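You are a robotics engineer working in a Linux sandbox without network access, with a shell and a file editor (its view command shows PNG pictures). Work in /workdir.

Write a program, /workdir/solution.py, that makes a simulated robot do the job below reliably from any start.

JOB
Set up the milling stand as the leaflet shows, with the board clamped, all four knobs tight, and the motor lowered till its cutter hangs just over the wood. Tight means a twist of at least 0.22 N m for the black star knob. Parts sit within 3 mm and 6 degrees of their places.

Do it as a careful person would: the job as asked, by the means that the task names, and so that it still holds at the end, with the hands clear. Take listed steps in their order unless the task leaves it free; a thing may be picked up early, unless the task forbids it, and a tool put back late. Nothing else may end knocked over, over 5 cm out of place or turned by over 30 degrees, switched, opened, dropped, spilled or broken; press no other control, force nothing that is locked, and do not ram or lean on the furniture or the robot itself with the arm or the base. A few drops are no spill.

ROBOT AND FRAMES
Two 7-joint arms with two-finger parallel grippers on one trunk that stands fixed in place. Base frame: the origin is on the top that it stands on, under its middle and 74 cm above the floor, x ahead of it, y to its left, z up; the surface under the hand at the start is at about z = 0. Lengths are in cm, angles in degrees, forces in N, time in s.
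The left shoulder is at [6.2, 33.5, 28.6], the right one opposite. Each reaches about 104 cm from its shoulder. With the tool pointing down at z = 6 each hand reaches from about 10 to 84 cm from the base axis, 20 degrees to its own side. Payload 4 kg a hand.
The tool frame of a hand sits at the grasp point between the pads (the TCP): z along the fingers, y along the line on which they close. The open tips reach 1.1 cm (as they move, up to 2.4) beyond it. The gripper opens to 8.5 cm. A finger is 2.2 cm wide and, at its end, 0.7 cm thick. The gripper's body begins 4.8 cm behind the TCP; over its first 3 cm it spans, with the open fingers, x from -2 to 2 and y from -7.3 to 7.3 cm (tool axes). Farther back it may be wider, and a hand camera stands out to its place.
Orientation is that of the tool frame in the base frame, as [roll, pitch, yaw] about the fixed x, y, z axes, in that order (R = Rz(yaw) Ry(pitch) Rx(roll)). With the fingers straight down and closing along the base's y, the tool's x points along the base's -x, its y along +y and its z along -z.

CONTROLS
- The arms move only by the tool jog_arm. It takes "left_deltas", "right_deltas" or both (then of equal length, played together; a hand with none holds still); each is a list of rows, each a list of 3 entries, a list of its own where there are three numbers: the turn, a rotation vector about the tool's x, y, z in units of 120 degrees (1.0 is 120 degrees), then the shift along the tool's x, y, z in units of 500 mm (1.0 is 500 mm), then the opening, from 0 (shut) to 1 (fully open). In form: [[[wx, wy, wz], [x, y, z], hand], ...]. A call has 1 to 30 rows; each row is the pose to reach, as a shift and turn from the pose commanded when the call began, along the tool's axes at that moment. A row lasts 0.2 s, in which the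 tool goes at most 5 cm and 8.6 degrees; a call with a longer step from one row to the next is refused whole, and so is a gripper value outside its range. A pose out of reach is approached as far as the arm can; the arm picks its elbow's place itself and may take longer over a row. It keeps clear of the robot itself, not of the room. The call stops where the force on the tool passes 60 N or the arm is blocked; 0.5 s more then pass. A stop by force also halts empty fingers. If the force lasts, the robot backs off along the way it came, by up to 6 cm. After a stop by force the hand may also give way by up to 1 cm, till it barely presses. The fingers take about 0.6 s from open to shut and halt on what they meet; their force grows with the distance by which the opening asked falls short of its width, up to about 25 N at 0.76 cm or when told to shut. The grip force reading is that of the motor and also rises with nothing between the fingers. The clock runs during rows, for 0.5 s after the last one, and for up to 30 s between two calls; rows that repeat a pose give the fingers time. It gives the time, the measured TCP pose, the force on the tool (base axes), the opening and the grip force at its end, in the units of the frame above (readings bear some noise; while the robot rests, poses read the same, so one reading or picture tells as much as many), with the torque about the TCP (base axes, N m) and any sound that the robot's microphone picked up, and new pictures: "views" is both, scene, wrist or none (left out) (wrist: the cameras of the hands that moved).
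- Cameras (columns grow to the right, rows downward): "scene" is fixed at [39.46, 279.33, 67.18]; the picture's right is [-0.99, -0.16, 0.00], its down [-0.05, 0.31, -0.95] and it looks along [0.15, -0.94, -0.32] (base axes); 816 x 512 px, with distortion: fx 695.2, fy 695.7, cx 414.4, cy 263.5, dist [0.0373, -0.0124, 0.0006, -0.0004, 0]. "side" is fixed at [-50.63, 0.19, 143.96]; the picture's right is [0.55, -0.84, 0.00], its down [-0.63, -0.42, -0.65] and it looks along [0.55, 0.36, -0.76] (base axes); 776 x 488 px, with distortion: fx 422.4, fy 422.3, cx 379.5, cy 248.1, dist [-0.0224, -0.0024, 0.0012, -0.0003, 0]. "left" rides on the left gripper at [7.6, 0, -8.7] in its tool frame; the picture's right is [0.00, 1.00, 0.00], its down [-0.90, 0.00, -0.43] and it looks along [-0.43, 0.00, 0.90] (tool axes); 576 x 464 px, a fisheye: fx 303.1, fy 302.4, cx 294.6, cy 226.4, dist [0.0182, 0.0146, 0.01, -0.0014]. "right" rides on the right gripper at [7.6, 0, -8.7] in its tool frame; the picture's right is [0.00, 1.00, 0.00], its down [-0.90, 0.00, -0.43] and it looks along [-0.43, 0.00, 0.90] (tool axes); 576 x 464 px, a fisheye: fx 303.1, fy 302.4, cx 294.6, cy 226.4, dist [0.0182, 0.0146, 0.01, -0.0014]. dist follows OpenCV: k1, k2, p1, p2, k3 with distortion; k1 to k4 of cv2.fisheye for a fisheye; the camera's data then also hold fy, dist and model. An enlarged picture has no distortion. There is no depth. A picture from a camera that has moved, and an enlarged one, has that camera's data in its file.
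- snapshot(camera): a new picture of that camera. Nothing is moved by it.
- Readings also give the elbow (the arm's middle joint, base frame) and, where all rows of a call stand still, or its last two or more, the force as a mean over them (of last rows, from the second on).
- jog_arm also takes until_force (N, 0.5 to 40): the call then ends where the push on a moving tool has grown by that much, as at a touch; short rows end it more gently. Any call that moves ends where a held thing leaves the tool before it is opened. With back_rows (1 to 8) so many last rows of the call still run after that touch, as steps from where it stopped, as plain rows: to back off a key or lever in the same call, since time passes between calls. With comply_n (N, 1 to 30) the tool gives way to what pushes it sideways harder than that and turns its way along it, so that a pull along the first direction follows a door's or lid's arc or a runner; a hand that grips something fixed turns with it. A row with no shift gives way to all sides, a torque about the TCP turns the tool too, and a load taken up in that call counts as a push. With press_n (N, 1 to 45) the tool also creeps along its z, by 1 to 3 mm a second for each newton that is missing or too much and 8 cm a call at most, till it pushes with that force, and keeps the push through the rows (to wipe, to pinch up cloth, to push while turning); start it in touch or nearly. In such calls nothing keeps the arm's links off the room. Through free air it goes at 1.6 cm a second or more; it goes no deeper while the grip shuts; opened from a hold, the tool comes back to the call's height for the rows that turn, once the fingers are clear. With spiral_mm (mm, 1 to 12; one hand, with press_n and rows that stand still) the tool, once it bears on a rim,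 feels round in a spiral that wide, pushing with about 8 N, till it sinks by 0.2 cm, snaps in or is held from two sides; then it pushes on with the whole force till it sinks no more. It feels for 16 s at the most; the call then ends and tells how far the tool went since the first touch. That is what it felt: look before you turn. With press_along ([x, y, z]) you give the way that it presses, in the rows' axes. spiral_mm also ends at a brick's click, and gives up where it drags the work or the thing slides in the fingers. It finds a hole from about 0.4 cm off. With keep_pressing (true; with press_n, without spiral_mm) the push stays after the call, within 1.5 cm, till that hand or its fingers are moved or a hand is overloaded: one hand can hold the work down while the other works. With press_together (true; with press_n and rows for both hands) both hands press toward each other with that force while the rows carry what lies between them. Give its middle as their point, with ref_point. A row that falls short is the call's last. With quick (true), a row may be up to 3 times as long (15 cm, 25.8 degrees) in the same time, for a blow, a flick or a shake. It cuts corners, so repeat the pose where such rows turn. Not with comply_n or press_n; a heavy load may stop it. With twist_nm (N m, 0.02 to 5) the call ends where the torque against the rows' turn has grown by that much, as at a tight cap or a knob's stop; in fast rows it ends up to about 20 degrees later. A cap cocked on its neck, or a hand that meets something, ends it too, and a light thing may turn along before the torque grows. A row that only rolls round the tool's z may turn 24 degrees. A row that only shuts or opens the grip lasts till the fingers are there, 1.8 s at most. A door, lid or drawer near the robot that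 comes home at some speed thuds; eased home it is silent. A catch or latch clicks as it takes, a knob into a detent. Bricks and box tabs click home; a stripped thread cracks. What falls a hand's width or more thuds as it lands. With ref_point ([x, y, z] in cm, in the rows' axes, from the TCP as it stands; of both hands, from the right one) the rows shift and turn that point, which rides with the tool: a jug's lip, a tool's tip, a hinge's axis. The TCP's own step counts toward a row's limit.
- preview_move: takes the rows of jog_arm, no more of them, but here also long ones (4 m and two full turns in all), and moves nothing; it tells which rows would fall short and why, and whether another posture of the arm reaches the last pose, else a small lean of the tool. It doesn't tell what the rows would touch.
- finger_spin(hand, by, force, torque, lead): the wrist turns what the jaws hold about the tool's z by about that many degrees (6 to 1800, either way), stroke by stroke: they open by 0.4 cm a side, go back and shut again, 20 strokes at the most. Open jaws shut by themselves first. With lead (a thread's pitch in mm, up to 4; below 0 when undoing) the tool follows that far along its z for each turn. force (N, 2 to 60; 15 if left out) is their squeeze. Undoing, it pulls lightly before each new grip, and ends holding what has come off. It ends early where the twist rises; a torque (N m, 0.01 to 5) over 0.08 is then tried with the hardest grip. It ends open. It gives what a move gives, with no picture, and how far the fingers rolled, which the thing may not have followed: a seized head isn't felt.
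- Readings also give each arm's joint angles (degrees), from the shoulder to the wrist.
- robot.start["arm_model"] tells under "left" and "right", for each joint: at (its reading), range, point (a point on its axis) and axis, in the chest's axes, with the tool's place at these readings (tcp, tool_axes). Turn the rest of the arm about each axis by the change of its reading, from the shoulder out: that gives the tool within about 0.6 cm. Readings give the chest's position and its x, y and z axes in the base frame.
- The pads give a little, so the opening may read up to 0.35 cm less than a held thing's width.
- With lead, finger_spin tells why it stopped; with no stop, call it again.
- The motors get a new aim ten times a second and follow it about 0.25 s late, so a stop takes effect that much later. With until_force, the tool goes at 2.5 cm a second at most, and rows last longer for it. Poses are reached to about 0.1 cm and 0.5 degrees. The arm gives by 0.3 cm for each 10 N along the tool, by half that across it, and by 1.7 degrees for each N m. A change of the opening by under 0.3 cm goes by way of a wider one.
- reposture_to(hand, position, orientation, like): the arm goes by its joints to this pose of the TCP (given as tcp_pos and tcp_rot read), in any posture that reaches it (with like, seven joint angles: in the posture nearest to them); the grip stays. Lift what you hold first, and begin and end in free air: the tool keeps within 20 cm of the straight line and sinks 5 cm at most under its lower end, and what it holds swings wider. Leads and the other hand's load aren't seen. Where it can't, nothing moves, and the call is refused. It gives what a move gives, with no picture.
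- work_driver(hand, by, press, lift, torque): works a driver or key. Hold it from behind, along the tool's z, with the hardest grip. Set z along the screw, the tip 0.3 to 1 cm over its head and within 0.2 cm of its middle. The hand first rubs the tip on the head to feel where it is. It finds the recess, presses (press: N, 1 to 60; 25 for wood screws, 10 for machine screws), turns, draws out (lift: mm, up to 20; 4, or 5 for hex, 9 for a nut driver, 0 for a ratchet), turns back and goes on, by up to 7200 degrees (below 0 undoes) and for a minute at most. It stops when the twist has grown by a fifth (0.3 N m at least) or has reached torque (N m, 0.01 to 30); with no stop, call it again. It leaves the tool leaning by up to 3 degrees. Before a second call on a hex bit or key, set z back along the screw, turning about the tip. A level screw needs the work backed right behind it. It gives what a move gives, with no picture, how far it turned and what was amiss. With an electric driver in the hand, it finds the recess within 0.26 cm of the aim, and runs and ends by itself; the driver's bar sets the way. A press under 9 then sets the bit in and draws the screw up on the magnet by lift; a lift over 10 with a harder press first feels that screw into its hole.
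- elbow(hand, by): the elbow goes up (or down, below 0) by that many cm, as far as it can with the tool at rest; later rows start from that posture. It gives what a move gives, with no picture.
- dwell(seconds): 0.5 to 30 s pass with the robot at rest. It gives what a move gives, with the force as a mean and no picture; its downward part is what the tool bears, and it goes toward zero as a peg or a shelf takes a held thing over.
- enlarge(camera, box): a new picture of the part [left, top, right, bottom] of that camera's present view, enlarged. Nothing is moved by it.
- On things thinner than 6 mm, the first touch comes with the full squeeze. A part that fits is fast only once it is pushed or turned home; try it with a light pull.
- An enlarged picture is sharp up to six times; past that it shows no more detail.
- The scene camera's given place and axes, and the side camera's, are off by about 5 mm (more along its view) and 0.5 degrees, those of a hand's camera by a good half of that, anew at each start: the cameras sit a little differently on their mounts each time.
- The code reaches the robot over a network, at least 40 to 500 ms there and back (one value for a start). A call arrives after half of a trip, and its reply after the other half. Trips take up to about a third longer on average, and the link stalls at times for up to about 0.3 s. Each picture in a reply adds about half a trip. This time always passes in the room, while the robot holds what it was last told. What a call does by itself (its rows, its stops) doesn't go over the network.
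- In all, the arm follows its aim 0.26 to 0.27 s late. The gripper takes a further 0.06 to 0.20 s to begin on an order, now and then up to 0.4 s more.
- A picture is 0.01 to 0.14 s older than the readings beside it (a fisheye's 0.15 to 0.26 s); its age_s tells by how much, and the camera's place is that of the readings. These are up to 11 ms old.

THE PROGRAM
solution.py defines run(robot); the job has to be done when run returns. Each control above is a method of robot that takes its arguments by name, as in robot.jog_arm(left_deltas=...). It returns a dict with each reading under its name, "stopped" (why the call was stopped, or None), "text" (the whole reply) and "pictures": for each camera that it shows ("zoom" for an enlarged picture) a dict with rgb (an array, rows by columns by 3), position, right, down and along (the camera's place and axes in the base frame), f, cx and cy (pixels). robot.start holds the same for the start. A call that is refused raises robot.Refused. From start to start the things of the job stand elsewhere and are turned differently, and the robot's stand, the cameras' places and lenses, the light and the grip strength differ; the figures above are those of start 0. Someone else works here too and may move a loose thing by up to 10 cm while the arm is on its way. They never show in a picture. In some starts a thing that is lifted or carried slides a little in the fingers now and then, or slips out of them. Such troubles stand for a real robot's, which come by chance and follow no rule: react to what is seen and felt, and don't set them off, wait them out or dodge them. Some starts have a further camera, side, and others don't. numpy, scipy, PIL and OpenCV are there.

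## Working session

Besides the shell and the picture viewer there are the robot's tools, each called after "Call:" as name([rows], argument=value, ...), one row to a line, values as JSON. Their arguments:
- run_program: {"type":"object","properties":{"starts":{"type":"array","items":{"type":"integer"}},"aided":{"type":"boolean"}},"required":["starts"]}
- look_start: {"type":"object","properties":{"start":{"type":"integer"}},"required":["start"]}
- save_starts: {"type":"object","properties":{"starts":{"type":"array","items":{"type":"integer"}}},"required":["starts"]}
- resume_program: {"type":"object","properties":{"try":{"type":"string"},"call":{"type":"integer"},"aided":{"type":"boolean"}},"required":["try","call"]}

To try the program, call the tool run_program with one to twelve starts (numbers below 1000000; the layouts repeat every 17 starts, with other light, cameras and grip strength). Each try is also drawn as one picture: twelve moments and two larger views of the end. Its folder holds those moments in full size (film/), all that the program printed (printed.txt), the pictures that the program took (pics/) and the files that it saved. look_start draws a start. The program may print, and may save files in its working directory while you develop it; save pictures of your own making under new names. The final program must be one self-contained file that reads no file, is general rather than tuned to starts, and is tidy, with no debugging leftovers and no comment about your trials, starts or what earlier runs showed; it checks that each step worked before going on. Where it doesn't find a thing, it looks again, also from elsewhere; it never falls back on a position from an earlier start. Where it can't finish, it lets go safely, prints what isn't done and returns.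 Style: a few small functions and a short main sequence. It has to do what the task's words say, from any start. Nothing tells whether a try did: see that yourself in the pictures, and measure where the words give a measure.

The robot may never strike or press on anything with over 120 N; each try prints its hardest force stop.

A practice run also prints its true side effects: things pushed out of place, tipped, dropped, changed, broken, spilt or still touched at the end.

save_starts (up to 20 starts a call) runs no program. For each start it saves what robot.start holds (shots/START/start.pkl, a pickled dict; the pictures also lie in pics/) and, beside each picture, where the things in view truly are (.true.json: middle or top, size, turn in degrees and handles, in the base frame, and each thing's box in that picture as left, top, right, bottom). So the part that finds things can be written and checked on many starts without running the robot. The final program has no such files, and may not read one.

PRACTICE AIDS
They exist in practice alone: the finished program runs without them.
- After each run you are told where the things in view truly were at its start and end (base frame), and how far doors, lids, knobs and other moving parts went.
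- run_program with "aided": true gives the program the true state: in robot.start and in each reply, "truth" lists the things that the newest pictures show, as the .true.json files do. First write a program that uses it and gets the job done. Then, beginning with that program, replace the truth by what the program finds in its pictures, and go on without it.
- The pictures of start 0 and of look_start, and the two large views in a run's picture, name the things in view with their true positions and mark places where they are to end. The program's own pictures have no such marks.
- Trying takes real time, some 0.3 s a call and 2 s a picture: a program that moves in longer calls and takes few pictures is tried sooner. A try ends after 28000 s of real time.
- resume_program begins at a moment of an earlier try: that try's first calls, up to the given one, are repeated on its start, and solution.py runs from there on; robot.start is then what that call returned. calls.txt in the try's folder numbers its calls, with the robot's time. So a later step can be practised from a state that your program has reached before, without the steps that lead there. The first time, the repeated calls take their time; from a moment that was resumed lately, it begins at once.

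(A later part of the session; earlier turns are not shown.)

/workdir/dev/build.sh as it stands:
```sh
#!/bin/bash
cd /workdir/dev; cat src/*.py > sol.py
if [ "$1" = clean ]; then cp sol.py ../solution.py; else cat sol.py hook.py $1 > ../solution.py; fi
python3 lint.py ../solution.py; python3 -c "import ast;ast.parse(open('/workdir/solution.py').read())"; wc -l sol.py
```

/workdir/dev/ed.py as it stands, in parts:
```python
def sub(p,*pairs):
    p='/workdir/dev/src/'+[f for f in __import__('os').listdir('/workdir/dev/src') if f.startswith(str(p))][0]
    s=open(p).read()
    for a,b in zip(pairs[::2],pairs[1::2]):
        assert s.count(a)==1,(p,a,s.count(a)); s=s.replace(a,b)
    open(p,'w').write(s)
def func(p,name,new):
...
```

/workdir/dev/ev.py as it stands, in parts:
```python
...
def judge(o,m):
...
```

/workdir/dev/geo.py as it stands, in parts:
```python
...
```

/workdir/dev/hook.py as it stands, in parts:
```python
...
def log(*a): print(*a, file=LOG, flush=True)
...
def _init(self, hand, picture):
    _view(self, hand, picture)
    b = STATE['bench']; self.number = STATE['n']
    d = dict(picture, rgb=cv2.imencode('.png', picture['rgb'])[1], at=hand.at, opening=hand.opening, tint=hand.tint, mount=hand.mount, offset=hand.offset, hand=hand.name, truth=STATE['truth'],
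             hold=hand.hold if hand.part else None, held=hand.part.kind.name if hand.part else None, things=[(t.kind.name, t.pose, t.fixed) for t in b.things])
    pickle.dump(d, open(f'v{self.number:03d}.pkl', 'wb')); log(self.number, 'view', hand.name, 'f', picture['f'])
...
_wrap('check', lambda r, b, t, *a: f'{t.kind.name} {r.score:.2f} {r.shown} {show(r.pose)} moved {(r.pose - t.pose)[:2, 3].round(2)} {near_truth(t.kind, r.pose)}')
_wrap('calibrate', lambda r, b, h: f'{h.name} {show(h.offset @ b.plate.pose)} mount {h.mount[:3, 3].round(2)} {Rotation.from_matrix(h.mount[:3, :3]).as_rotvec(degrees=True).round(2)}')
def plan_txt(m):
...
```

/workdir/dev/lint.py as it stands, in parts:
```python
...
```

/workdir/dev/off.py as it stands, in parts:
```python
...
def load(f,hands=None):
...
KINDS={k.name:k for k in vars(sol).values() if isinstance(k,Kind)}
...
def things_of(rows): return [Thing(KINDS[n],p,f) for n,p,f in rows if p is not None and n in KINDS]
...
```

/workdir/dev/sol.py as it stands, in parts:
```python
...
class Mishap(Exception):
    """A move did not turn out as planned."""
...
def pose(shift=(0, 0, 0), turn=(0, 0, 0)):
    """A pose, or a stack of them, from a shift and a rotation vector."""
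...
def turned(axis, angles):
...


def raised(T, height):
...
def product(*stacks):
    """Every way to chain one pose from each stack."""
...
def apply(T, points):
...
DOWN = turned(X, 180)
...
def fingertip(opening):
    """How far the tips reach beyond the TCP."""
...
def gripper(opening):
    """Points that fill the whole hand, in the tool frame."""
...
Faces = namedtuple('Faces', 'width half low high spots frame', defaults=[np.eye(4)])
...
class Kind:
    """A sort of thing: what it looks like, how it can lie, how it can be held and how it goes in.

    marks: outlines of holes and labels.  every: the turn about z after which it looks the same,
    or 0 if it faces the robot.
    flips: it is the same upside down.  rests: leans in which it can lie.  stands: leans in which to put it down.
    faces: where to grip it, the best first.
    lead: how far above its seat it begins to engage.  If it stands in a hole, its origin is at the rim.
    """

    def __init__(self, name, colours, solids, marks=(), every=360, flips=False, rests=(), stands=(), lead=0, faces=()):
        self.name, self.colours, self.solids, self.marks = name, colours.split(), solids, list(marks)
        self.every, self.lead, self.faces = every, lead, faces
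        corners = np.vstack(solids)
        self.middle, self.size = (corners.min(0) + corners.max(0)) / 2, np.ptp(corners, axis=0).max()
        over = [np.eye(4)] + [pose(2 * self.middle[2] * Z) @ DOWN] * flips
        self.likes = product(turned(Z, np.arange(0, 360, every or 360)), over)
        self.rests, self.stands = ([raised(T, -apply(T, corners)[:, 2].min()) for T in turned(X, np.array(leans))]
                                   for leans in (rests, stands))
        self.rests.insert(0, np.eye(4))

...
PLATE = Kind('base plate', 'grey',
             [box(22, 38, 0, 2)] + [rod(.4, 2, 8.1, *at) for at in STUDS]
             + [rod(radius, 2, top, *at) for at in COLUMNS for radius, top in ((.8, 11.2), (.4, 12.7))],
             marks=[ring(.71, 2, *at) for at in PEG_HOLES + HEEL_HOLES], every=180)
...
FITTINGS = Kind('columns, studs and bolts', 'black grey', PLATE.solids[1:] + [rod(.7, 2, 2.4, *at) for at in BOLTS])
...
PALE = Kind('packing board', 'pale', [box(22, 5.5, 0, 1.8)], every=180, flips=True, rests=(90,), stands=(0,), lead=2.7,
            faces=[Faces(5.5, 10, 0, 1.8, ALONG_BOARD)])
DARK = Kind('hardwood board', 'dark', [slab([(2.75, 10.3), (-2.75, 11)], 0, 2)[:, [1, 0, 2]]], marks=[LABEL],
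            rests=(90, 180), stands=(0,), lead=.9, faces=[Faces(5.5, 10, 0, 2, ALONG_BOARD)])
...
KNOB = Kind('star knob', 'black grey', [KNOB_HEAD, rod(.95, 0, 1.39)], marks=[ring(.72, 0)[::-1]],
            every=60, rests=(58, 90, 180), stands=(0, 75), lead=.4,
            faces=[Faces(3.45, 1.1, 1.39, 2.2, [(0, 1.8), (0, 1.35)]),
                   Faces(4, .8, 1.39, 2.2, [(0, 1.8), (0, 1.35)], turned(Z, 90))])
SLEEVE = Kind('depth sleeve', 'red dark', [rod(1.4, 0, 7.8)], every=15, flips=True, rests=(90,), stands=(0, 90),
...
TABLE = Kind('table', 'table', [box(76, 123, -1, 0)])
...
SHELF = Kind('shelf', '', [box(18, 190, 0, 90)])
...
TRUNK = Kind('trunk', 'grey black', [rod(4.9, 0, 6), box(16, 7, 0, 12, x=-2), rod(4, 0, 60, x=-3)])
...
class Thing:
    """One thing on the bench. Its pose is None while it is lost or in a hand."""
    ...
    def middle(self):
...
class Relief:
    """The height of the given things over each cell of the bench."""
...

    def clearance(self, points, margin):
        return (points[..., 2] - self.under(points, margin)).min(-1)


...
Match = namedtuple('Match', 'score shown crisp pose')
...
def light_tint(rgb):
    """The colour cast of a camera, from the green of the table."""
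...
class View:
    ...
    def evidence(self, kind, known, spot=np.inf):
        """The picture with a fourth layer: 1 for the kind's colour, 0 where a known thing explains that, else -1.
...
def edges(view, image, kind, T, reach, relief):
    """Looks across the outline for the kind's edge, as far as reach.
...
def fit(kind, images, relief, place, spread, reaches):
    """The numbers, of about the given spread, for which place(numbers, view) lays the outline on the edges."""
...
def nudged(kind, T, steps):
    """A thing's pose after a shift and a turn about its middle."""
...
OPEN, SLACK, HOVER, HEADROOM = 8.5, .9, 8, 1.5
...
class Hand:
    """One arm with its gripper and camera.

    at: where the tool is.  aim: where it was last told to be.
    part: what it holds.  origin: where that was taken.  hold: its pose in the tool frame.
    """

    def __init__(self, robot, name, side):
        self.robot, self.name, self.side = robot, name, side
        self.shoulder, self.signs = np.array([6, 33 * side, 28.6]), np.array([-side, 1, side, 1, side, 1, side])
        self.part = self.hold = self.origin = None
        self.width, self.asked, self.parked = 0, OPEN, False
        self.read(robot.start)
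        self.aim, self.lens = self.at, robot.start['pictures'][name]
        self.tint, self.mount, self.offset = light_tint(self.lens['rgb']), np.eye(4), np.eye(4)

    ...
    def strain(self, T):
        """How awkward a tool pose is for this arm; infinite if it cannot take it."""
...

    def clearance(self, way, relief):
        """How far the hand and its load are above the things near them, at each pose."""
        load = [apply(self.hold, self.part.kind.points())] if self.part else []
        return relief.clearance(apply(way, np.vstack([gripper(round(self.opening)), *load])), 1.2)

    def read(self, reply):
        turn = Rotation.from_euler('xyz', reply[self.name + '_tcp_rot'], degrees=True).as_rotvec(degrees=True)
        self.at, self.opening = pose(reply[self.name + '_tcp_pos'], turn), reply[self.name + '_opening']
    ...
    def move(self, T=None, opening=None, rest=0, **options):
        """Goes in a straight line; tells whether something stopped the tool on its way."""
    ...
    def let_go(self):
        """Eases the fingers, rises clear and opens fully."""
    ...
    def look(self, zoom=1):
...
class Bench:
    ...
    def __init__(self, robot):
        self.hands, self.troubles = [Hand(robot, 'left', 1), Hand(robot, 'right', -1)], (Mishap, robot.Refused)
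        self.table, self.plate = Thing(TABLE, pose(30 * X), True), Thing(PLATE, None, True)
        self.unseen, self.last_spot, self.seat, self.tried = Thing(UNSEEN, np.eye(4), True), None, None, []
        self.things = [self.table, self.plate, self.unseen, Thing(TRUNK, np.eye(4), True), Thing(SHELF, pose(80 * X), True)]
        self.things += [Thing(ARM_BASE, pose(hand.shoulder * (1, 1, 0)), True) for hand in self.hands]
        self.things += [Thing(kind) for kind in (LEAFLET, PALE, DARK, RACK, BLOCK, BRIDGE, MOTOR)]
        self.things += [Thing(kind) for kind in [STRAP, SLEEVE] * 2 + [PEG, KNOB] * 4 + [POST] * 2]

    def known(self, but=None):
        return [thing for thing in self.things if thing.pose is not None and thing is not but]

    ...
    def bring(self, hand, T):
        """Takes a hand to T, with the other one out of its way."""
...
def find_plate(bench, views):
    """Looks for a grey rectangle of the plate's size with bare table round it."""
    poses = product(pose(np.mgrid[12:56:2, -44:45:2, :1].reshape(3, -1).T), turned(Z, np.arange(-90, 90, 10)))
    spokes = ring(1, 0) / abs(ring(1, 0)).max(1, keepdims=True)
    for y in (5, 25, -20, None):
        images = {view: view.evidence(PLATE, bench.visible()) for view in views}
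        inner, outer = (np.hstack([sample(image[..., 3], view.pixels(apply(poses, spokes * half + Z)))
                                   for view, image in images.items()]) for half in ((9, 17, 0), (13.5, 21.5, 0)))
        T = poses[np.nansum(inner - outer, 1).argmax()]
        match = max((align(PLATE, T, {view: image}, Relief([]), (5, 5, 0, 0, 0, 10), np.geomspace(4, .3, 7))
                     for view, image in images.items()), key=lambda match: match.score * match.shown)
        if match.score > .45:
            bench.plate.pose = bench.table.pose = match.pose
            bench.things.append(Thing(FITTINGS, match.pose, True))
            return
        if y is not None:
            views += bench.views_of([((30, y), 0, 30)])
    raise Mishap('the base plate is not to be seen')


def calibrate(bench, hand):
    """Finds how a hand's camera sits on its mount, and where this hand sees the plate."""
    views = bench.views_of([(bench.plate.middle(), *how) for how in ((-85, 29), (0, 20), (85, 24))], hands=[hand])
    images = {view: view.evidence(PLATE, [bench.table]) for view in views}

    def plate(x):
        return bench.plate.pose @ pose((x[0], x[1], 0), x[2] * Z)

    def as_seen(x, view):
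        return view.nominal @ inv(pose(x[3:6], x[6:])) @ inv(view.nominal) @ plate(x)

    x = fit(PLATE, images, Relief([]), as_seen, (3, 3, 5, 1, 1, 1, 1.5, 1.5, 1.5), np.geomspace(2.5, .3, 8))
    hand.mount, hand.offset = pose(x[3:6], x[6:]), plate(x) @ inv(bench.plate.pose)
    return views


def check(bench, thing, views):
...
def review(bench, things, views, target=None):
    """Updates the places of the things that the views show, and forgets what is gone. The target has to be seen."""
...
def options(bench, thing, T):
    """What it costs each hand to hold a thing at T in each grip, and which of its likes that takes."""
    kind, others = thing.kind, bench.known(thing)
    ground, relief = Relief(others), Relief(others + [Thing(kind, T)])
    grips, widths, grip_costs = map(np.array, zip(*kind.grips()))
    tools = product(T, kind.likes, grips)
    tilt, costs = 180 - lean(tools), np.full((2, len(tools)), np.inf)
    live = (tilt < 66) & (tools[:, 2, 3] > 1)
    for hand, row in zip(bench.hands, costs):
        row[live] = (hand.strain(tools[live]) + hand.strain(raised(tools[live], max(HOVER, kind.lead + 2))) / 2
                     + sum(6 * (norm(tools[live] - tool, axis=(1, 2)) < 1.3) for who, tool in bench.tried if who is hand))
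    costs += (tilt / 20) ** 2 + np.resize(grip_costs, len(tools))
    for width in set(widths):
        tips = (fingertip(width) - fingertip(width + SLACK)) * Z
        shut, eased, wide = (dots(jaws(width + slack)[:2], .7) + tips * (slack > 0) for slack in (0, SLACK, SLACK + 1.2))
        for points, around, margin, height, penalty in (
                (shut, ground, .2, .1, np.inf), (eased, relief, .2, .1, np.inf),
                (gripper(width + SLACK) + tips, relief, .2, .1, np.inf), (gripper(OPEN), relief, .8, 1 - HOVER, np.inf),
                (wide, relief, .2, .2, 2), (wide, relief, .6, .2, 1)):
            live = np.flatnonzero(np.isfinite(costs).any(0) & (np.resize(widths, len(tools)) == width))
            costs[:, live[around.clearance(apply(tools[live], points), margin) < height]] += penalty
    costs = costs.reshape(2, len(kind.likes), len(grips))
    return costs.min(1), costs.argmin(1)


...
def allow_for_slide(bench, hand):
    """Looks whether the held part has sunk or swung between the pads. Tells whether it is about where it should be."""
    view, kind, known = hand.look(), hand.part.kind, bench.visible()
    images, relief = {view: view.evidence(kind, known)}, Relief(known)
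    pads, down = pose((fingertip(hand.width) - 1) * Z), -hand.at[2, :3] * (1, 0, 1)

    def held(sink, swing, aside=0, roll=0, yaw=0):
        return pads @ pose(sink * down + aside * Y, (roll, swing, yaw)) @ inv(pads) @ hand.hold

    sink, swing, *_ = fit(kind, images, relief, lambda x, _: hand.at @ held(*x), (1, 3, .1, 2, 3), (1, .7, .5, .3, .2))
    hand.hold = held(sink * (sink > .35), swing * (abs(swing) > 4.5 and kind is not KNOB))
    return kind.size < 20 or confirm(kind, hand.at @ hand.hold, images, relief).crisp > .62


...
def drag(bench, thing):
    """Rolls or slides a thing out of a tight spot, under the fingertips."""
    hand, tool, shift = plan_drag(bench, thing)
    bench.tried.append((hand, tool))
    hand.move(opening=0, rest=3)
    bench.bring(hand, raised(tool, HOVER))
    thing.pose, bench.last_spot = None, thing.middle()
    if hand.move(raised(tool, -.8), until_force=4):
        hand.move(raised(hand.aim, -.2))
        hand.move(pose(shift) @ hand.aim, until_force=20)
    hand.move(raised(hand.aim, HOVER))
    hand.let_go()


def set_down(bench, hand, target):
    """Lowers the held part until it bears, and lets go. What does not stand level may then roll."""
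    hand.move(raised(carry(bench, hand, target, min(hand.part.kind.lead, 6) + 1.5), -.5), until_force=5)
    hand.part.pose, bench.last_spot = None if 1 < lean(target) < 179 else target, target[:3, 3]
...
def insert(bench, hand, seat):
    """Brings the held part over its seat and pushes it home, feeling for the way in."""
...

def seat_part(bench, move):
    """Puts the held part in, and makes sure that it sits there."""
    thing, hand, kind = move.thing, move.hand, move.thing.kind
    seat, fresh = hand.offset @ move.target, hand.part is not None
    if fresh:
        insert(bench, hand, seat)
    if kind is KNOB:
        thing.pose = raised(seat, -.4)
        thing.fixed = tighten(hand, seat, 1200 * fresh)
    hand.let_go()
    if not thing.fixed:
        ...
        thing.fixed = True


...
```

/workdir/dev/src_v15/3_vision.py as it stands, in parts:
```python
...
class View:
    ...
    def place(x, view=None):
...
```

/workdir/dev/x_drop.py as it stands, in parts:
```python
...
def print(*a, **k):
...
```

```bash
cd /workdir/dev; export OMP_NUM_THREADS=1 OPENBLAS_NUM_THREADS=1; cat > /tmp/e.py <<'E'
import sys; sys.path.insert(0,'/workdir/dev')
from ed import *
sub(2,'Faces(4, .8, 1.39','Faces(4, .45, 1.39',
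'''        over = [np.eye(4)]''','''        self.slide = min(self.size / 4, 2.5)
        over = [np.eye(4)]''',
'''    lead: how far above its seat it begins to engage.  If it stands in a hole, its origin is at the rim.
''','''    lead: how far above its seat it begins to engage.  If it stands in a hole, its origin is at the rim.
    slide: extra room to leave under it, in case it sinks between the pads.
''')
sub(4,'''self.tint, self.mount, self.offset = light_tint(self.lens['rgb']), np.eye(4), np.eye(4)''','''self.tint, self.mount, self.plate = light_tint(self.lens['rgb']), np.eye(4), None''',
'''    part: what it holds.''','''    mount: how far its camera is from the given place.  plate: where this arm finds the base plate.
    part: what it holds.''')
func(4,'clearance','''    def clearance(self, way, relief):
        """How far the hand and its load are above the things near them, at each pose."""
        points = apply(way, gripper(round(self.opening)))
        if self.part:
            points = np.hstack([points, apply(raised(way, -self.part.kind.slide) @ self.hold, self.part.kind.points())])
        return relief.clearance(points, 1.2)
''')
sub(5,'''        self.table, self.plate = Thing(TABLE, pose(30 * X), True), Thing(PLATE, None, True)
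''','''        self.table, self.plate, self.fittings = (Thing(kind, None, True) for kind in (TABLE, PLATE, FITTINGS))
        self.table.pose = pose(30 * X)
''','''        self.things = [self.table, self.plate, self.unseen, Thing(TRUNK, np.eye(4), True), Thing(SHELF, pose(80 * X), True)]
''','''        self.things = [self.table, self.plate, self.fittings, self.unseen]
        self.things += [Thing(TRUNK, np.eye(4), True), Thing(SHELF, pose(80 * X), True)]
''','''    def known(self, but=None):''','''    def put_plate(self, T):
        self.table.pose = self.plate.pose = self.fittings.pose = T

    def known(self, but=None):''',
'''            bench.plate.pose = bench.table.pose = match.pose
            bench.things.append(Thing(FITTINGS, match.pose, True))
            return
''','''            return bench.put_plate(match.pose)
''','''    hand.mount, hand.offset = pose(x[3:6], x[6:]), plate(x) @ inv(bench.plate.pose)
''','''    hand.mount, hand.plate = pose(x[3:6], x[6:]), plate(x)
    bench.put_plate(hand.plate)
''')
sub(7,'hand.offset @ move.target','hand.plate @ inv(bench.plate.pose) @ move.target',
'kind.lead + 2)','kind.lead + kind.slide + 1)',
'''    hand.let_go()
    if not thing.fixed:
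        review(bench, [thing], [hand.look()], thing)
        if kind is KNOB or thing.pose is None or norm((thing.pose - seat)[:2, 3]) > (.2 if kind in (PALE, DARK) else .4):
            raise Mishap(f'the {kind.name} does not sit right')
''','''    held = hand.aim
    hand.let_go()
    if not thing.fixed:
        review(bench, [thing], [hand.look()], thing)
        if kind is KNOB or thing.pose is None or norm((thing.pose - seat)[:2, 3]) > .45:
            raise Mishap(f'the {kind.name} does not sit right')
        if kind in (PALE, DARK):
            centre_board(bench, hand, thing, held)
''','''def seat_part(''','''def centre_board(bench, hand, board, held):
    """Measures a board against the plate, from across it so that its ends show alike, and shifts it along."""
    lookouts = product(bench.plate.pose, pose(18 * Z), turned(Z, np.array([0, 180])), pose(-4 * X), DOWN)
    for _ in range(4):
        bench.bring(hand, lookouts[hand.strain(lookouts).argmin()])
        views = [hand.look()]
        board.pose = check(bench, board, views).pose
        error = (check(bench, bench.plate, views).pose - board.pose)[1, 3]
        if abs(error) < .13:
            return
        bench.bring(hand, raised(held, HOVER))
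        hand.move(opening=hand.width + SLACK, rest=2)
        if abs(error) > .8 or hand.move(raised(held, .1), until_force=6):
            break
        hand.move(opening=0, rest=3)
        goal = pose((0, error, .2)) @ hand.at
        for _ in range(3):
            hand.move(pose((goal - hand.at)[:3, 3]) @ hand.aim)
        hand.move(raised(hand.aim, -.5), until_force=4)
        hand.let_go()
    raise Mishap(f'the {board.kind.name} is not centred')


def seat_part(''')
E
python3 /tmp/e.py; sed -i 's/offset=hand.offset/offset=np.eye(4) if hand.plate is None else hand.plate @ inv(b.plate.pose)/; s/show(h.offset @ b.plate.pose)/show(h.plate)/' hook.py; cat t47.py; sed -n 1,12p t2.py
```

```text
from t45 import *
from multiprocessing import Pool
def one(run):
    out=[]
    for f in sorted(glob.glob(run+'/v*.pkl')):
        d=pickle.load(open(f,'rb'))
        if not d['held'] or d['held'] not in sys.argv[1]: continue
        v=load(f); kind=KINDS[d['held']]; known=[t for t in things_of(d['things']) if t.kind.colours]; T=d['at']@d['hold']; im={v:v.evidence(kind,known)}; rel=Relief(known)
        e=min([norm(Thing(kind,T).middle()-x['centre']) for x in d['truth'] if x['name'].endswith(kind.name)]+[99])
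        ms=[confirm(kind,T@pose(s*X),im,rel) for s in (0,2,-2,6,-6)]
        out.append((kind.name,e,[(m.score,m.crisp,m.shown) for m in ms],f[12:-4]))
    return out
R=[r for o in Pool(2).imap(one,sorted(glob.glob('../runs/016*'))) for r in o]
for k in sorted({r[0] for r in R}):
    rs=[r for r in R if r[0]==k]; g=[r for r in rs if r[1]<1]; A=np.array([r[2] for r in g])
    print(k,len(g),'true min',A[:,0].min(0).round(2),'median',np.median(A,0)[:,:2].round(2).tolist())
    for r in rs:
        if r[1]>=1: print('    bad',round(r[1],1),np.round(r[2][0],2),r[3])
from off import *
class Mock:
    class Refused(Exception): pass
    def __init__(s,n):
        s.start=pickle.load(open(f'/workdir/shots/{n}/start.pkl','rb')); s.o=dict(s.start,stopped=None); s.n=0
    def put(s,h,T):
        s.o[h+'_tcp_pos']=list(T[:3,3]); s.o[h+'_tcp_rot']=list(Rotation.from_matrix(T[:3,:3]).as_euler('xyz',degrees=True)); return dict(s.o)
    def reposture_to(s,hand,position,orientation,like):
        print('  rep',hand,np.round(position,1),np.round(like)); return s.put(hand,pose(position,Rotation.from_euler('xyz',orientation,degrees=True).as_rotvec(degrees=True)))
    def jog_arm(s,views,**kw):
        h='left' if 'left_deltas' in kw else 'right'; r=kw[h+'_deltas'][-1]; T=tcp(s.o,h)@pose(np.array(r[1])*50,np.array(r[0])*120); print('  jog',h,T[:3,3].round(1)); return s.put(h,T)
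if __name__=='__main__':
```

```bash
cd /workdir/dev; export OMP_NUM_THREADS=1 OPENBLAS_NUM_THREADS=1; cat > t58.py <<'E'
from off import *
from multiprocessing import Pool
def one(run):
    out=[]
    for f in sorted(glob.glob(run+'/v*.pkl')):
        d=pickle.load(open(f,'rb'))
        if not d['held']: continue
        v=load(f); kind=KINDS[d['held']]; known=[t for t in things_of(d['things']) if t.kind.colours]; images={v:v.evidence(kind,known)}; relief=Relief(known)
        at,hold=d['at'],d['hold']; pads,down=pose((fingertip(d['opening'])-1)*Z),-at[2,:3]*(1,0,1)
        def held(sink,swing,aside=0,roll=0,yaw=0): return pads@pose(sink*down+aside*Y,(roll,swing,yaw))@inv(pads)@hold
        m=Thing(kind,at@hold).middle(); tr=[x for x in d['truth'] or [] if x['name'].endswith(kind.name) and norm(m-x['centre'])<4.5]
        true=m[2]-min(tr,key=lambda x:norm(m-x['centre']))['centre'][2] if tr else np.nan
        rows=[]
        for s in (0,1.2,2.4):
            x=fit(kind,images,relief,lambda x,_:at@held(x[0]+s,*x[1:]),(1,3,.1,2,3),(1,.7,.5,.3,.2)); x[0]+=s
            votes=edges(v,images[v],kind,at@held(*x),.5,relief)[1]
            rows.append((x[0]*norm(down)**2,x[1],*votes.sum(0),len(votes)))
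        out.append((kind.name,true,np.array(rows),f[9:-4]))
    return out
R=[r for o in Pool(2).imap(one,sorted(glob.glob('../runs/01[4-7]*'))) for r in o]
pickle.dump(R,open('slide.pkl','wb'))
E
time python3 t58.py; cat > t59.py <<'E'
import pickle,numpy as np
R=pickle.load(open('slide.pkl','rb'))
def q(r,a,b): 
    sink,swing,agree,tell,crisp,n=r.T
    return agree/np.maximum(np.maximum(tell,n/4),10)+a*crisp/np.maximum(n,1)-b*np.arange(3)
for a,b in((0,9),(0,.1),(1,.1),(2,.1),(2,.2),(1,.2),(3,.2),(3,.3)):
    bad=[]
    for k,t,r,f in R:
        s=r[q(r,a,b).argmax(),0]; s*=s>.35
        if abs(s-(0 if np.isnan(t) else t))>.5: bad.append((k[-5:],round(t,1),round(s,1),f))
    print(a,b,len(bad),len(R))
    if (a,b) in((0,9),(2,.2)): print(*bad,sep='\n')
E
python3 t59.py | sed 's/np.float64//g'
```

```text
0 9 27 1002
(' knob', nan, (0.8), '15_start1007/v1212')
('p peg', (-0.8), (0.5), '15_start1007/v388')
('board', (-2.3), (0.0), '15_start1007/v580')
('board', (-0.8), (-0.0), '15_start1007/v596')
('board', (-0.6), (-0.0), '15_start1007/v604')
('board', (-0.7), (-0.0), '15_start1007/v621')
('board', (-1.9), (1.3), '15_start1007/v629')
('board', (-0.6), (0.0), '15_start1007/v645')
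('board', (-0.8), (-0.0), '15_start1007/v671')
('board', (-0.9), (-0.0), '15_start1007/v679')
('board', (-0.8), (0.0), '15_start1007/v695')
('board', (-0.5), (0.0), '15_start1007/v703')
(' knob', nan, (0.5), '15_start1008/v602')
(' knob', (-0.0), (0.5), '15_start1008/v835')
(' post', (0.3), (1.8), '15_start1010/v555')
(' post', (0.1), (0.6), '15_start1010/v648')
('clamp', (2.3), (1.1), '15_start1010/v754')
('clamp', (0.4), (1.0), '15_start1012/v375')
(' knob', nan, (0.6), '15_start1012/v485')
('ridge', (0.6), (0.0), '15_start1012/v645')
('p peg', (-0.1), (0.5), '15_start1013/v102')
('board', (-0.4), (0.4), '16_start28/v123')
(' knob', nan, (1.5), '17_start2000/v445')
('motor', (2.4), (-0.0), '17_start2006/v338')
('motor', (2.3), (-0.0), '17_start2006/v345')
(' knob', (0.1), (0.8), '17_start2010/v370')
('motor', (2.6), (0.9), '17_start2010/v441')
0 0.1 24 1002
1 0.1 24 1002
2 0.1 23 1002
2 0.2 24 1002
(' knob', nan, (0.8), '15_start1007/v1212')
('p peg', (-0.8), (0.5), '15_start1007/v388')
('board', (-2.3), (0.0), '15_start1007/v580')
('board', (-0.8), (-0.0), '15_start1007/v596')
('board', (-0.6), (-0.0), '15_start1007/v604')
('board', (-0.7), (-0.0), '15_start1007/v621')
('board', (-1.9), (1.3), '15_start1007/v629')
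('board', (-0.6), (0.0), '15_start1007/v645')
('board', (-0.8), (-0.0), '15_start1007/v671')
('board', (-0.9), (-0.0), '15_start1007/v679')
('board', (-0.8), (0.0), '15_start1007/v695')
('board', (-0.5), (0.0), '15_start1007/v703')
(' knob', nan, (0.5), '15_start1008/v602')
(' knob', (-0.0), (0.5), '15_start1008/v835')
(' post', (0.3), (1.8), '15_start1010/v555')
(' post', (0.1), (0.6), '15_start1010/v648')
('clamp', (2.3), (1.1), '15_start1010/v754')
('clamp', (0.4), (1.0), '15_start1012/v375')
(' knob', nan, (0.6), '15_start1012/v485')
('ridge', (0.6), (0.0), '15_start1012/v645')
('p peg', (-0.1), (0.5), '15_start1013/v102')
('board', (-0.4), (0.4), '16_start28/v123')
(' knob', nan, (1.5), '17_start2000/v445')
(' knob', (0.1), (0.8), '17_start2010/v370')
1 0.2 24 1002
3 0.2 24 1002
3 0.3 24 1002
real	4m13.239s
user	6m45.968s
sys	0m52.449s
```

```bash
cd /workdir/dev; export OMP_NUM_THREADS=1 OPENBLAS_NUM_THREADS=1; cat > /tmp/e.py <<'E'
import sys; sys.path.insert(0,'/workdir/dev')
from ed import *
func(3,'align','''def judge(kind, T, images, relief, proof=.5):
    """How well a pose agrees with the edges.

    The score is about 1 for a perfect match; proof scales how much of the outline has to agree for that.
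    Shown is 1 or more if enough of the outline is in sight to tell whether the thing is there.
    """
    votes = np.vstack([edges(view, image, kind, T, max(.5, kind.size / 22), relief)[1] for view, image in images.items()])
    agreeing, telling, crisp, needed = *votes.sum(0), min(40, 8 * kind.size)
    score = agreeing / max(telling, len(votes) / 4, proof * needed)
    return Match(score, len(votes) / needed, crisp / max(len(votes), 1), T)


def align(kind, T, images, relief, spread, reaches, proof=1):
    """Shifts and turns a pose onto the edges, and judges it there."""
    steps = fit(kind, images, relief, lambda x, _: nudged(kind, T, x), spread, reaches)
    return judge(kind, nudged(kind, T, steps), images, relief, proof)
''')
sub(7,'''    sink, swing, *_ = fit(kind, images, relief, lambda x, _: hand.at @ held(*x), (1, 3, .1, 2, 3), (1, .7, .5, .3, .2))
''','''    def fitted(start):
        x = start + fit(kind, images, relief, lambda x, _: hand.at @ held(*start + x), (1, 3, .1, 2, 3), (1, .7, .5, .3, .2))
        match = judge(kind, hand.at @ held(*x), images, relief)
        return match.score + 2 * match.crisp - start[0] / 8, x[0], x[1]

    _, sink, swing = max(map(fitted, np.outer((0, 1.2, 2.4), (1, 0, 0, 0, 0))))
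''')
E
python3 /tmp/e.py; ./build.sh; cat > t60.py <<'E'
from off import *
from multiprocessing import Pool
def one(run):
    out=[]
    for f in sorted(glob.glob(run+'/v*.pkl')):
        d=pickle.load(open(f,'rb'))
        if not d['held']: continue
        v=load(f); kind=KINDS[d['held']]; known=[t for t in things_of(d['things']) if t.kind.colours]
        h=v.hand; h.look=lambda:v; h.part=Thing(kind); h.width=d['opening']; b=types.SimpleNamespace(visible=lambda:known)
        m=Thing(kind,h.at@h.hold).middle(); tr=[x for x in d['truth'] or [] if x['name'].endswith(kind.name) and norm(m-x['centre'])<4.5]
        ok=allow_for_slide(b,h); m2=Thing(kind,h.at@h.hold).middle()
        c=min(tr,key=lambda x:norm(m-x['centre']))['centre'] if tr else m
        if abs(m2[2]-c[2])>.45 or not ok or abs(m2[2]-m[2])>.5: out.append((kind.name,ok,round(m[2]-c[2],1),round(m[2]-m2[2],1),bool(tr),f[9:-4]))
    return out
for o in Pool(2).imap(one,sorted(glob.glob('../runs/01[67]*'))):
    for r in o: print(*r)
E
time python3 t60.py
```

```text
unused half in jaws
unused side in jaws
unused body in grips
unused costs in grips
unused nearest in __init__
unused reach in fit
unused top in hunches
unused points in guesses
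unused half in genexpr
unused room in plan_drag
1231 sol.py
heel post True 1.3 1.3 True 16_start1003/v190
strap clamp True 0.4 0.6 True 16_start1003/v207
motor bridge True 0.7 0.7 True 16_start1003/v306
strap clamp True 0.3 0.5 True 16_start1006/v219
hardwood board True 0.6 0.6 True 16_start15/v129
motor bridge True 0.6 0.6 True 16_start15/v313
packing board True -0.4 0.3 True 16_start28/v123
packing board False 0.0 0.0 False 16_start28/v147
strap clamp True 0.4 0.5 True 16_start28/v305
packing board False 0.0 0.0 False 16_start7/v116
hardwood board True 0.9 0.9 True 16_start7/v194
heel post True 1.4 1.5 True 16_start7/v232
star knob True 0.0 0.5 False 16_start7/v329
heel post True 1.6 1.5 True 17_start2000/v160
star knob True 0.0 1.5 False 17_start2000/v445
depth sleeve True 1.7 1.7 True 17_start2000/v508
milling motor True 0.7 0.6 True 17_start2005/v371
strap clamp True 0.5 0.6 True 17_start2006/v185
milling motor True 2.4 2.1 True 17_start2006/v338
milling motor True 2.3 2.2 True 17_start2006/v345
packing board True 0.4 0.5 True 17_start2010/v116
star knob True 1.3 1.4 True 17_start2010/v343
star knob True 0.1 0.8 True 17_start2010/v370
milling motor True 2.6 2.3 True 17_start2010/v441
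milling motor True 1.7 1.4 True 17_start2010/v448
real	1m56.626s
user	3m13.737s
sys	0m24.582s
```

```bash
cd /workdir/dev; cat > t61.py <<'E'
import re,glob,sys,numpy as np
for f in sorted(glob.glob(sys.argv[1]+'/log.txt')):
    L=open(f).read(); out=[]
    for k in('rack','motor block','leaflet'):
        p=np.array([m[1:] for m in re.findall(r'# (?:check|search) '+k+r' ([-\d.]+) (?:\S+ )?\[([-\d.]+), ([-\d.]+), [-\d.]+\] hd (\S+)',L) if float(m[0])>.5],float)
        if len(p):
            d=np.linalg.norm(p[:,:2]-p[0,:2],axis=1).max()
            if d>1: out.append(f'{k} {d:.1f}')
    print(f[8:-8],*out,end=' | ')
E
python3 t61.py '../runs/01[4-7]*'; echo; python3 -c "
import pickle;print({t['name'] for t in pickle.load(open('/workdir/runs/017_start2006/v330.pkl','rb'))['truth']})"; ls ../runs/017_start2006 | grep -v pkl
```

```text
014_start13 | 014_start14 | 014_start15 | 014_start16 | 014_start18 | 014_start20 | 014_start21 | 014_start23 | 014_start25 | 014_start26 | 014_start27 | 014_start28 | 015_start1003 rack 5.3 leaflet 1.7 | 015_start1004 | 015_start1005 | 015_start1006 rack 2.0 leaflet 1.5 | 015_start1007 leaflet 1.0 | 015_start1008 motor block 4.8 leaflet 2.2 | 015_start1009 | 015_start1010 | 015_start1011 | 015_start1012 | 015_start1013 | 015_start1014 motor block 1.8 leaflet 1.0 | 016_start0 | 016_start1003 | 016_start1006 | 016_start1008 | 016_start1012 | 016_start13 | 016_start14 | 016_start15 | 016_start16 | 016_start21 | 016_start28 | 016_start7 | 017_start2000 | 017_start2001 | 017_start2002 | 017_start2003 | 017_start2004 | 017_start2005 | 017_start2006 motor block 12.9 leaflet 1.0 | 017_start2007 | 017_start2008 | 017_start2009 | 017_start2010 rack 1.4 motor block 16.3 leaflet 4.9 | 017_start2011 | 
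{'orange stop peg', 'dark hardwood board', 'milling motor', 'motor bridge', 'blue strap clamp', 'red depth sleeve', 'pale packing board', 'black star knob', 'black heel post'}
calls.txt
film
film.png
log.txt
pics
printed.txt
solution.py
```

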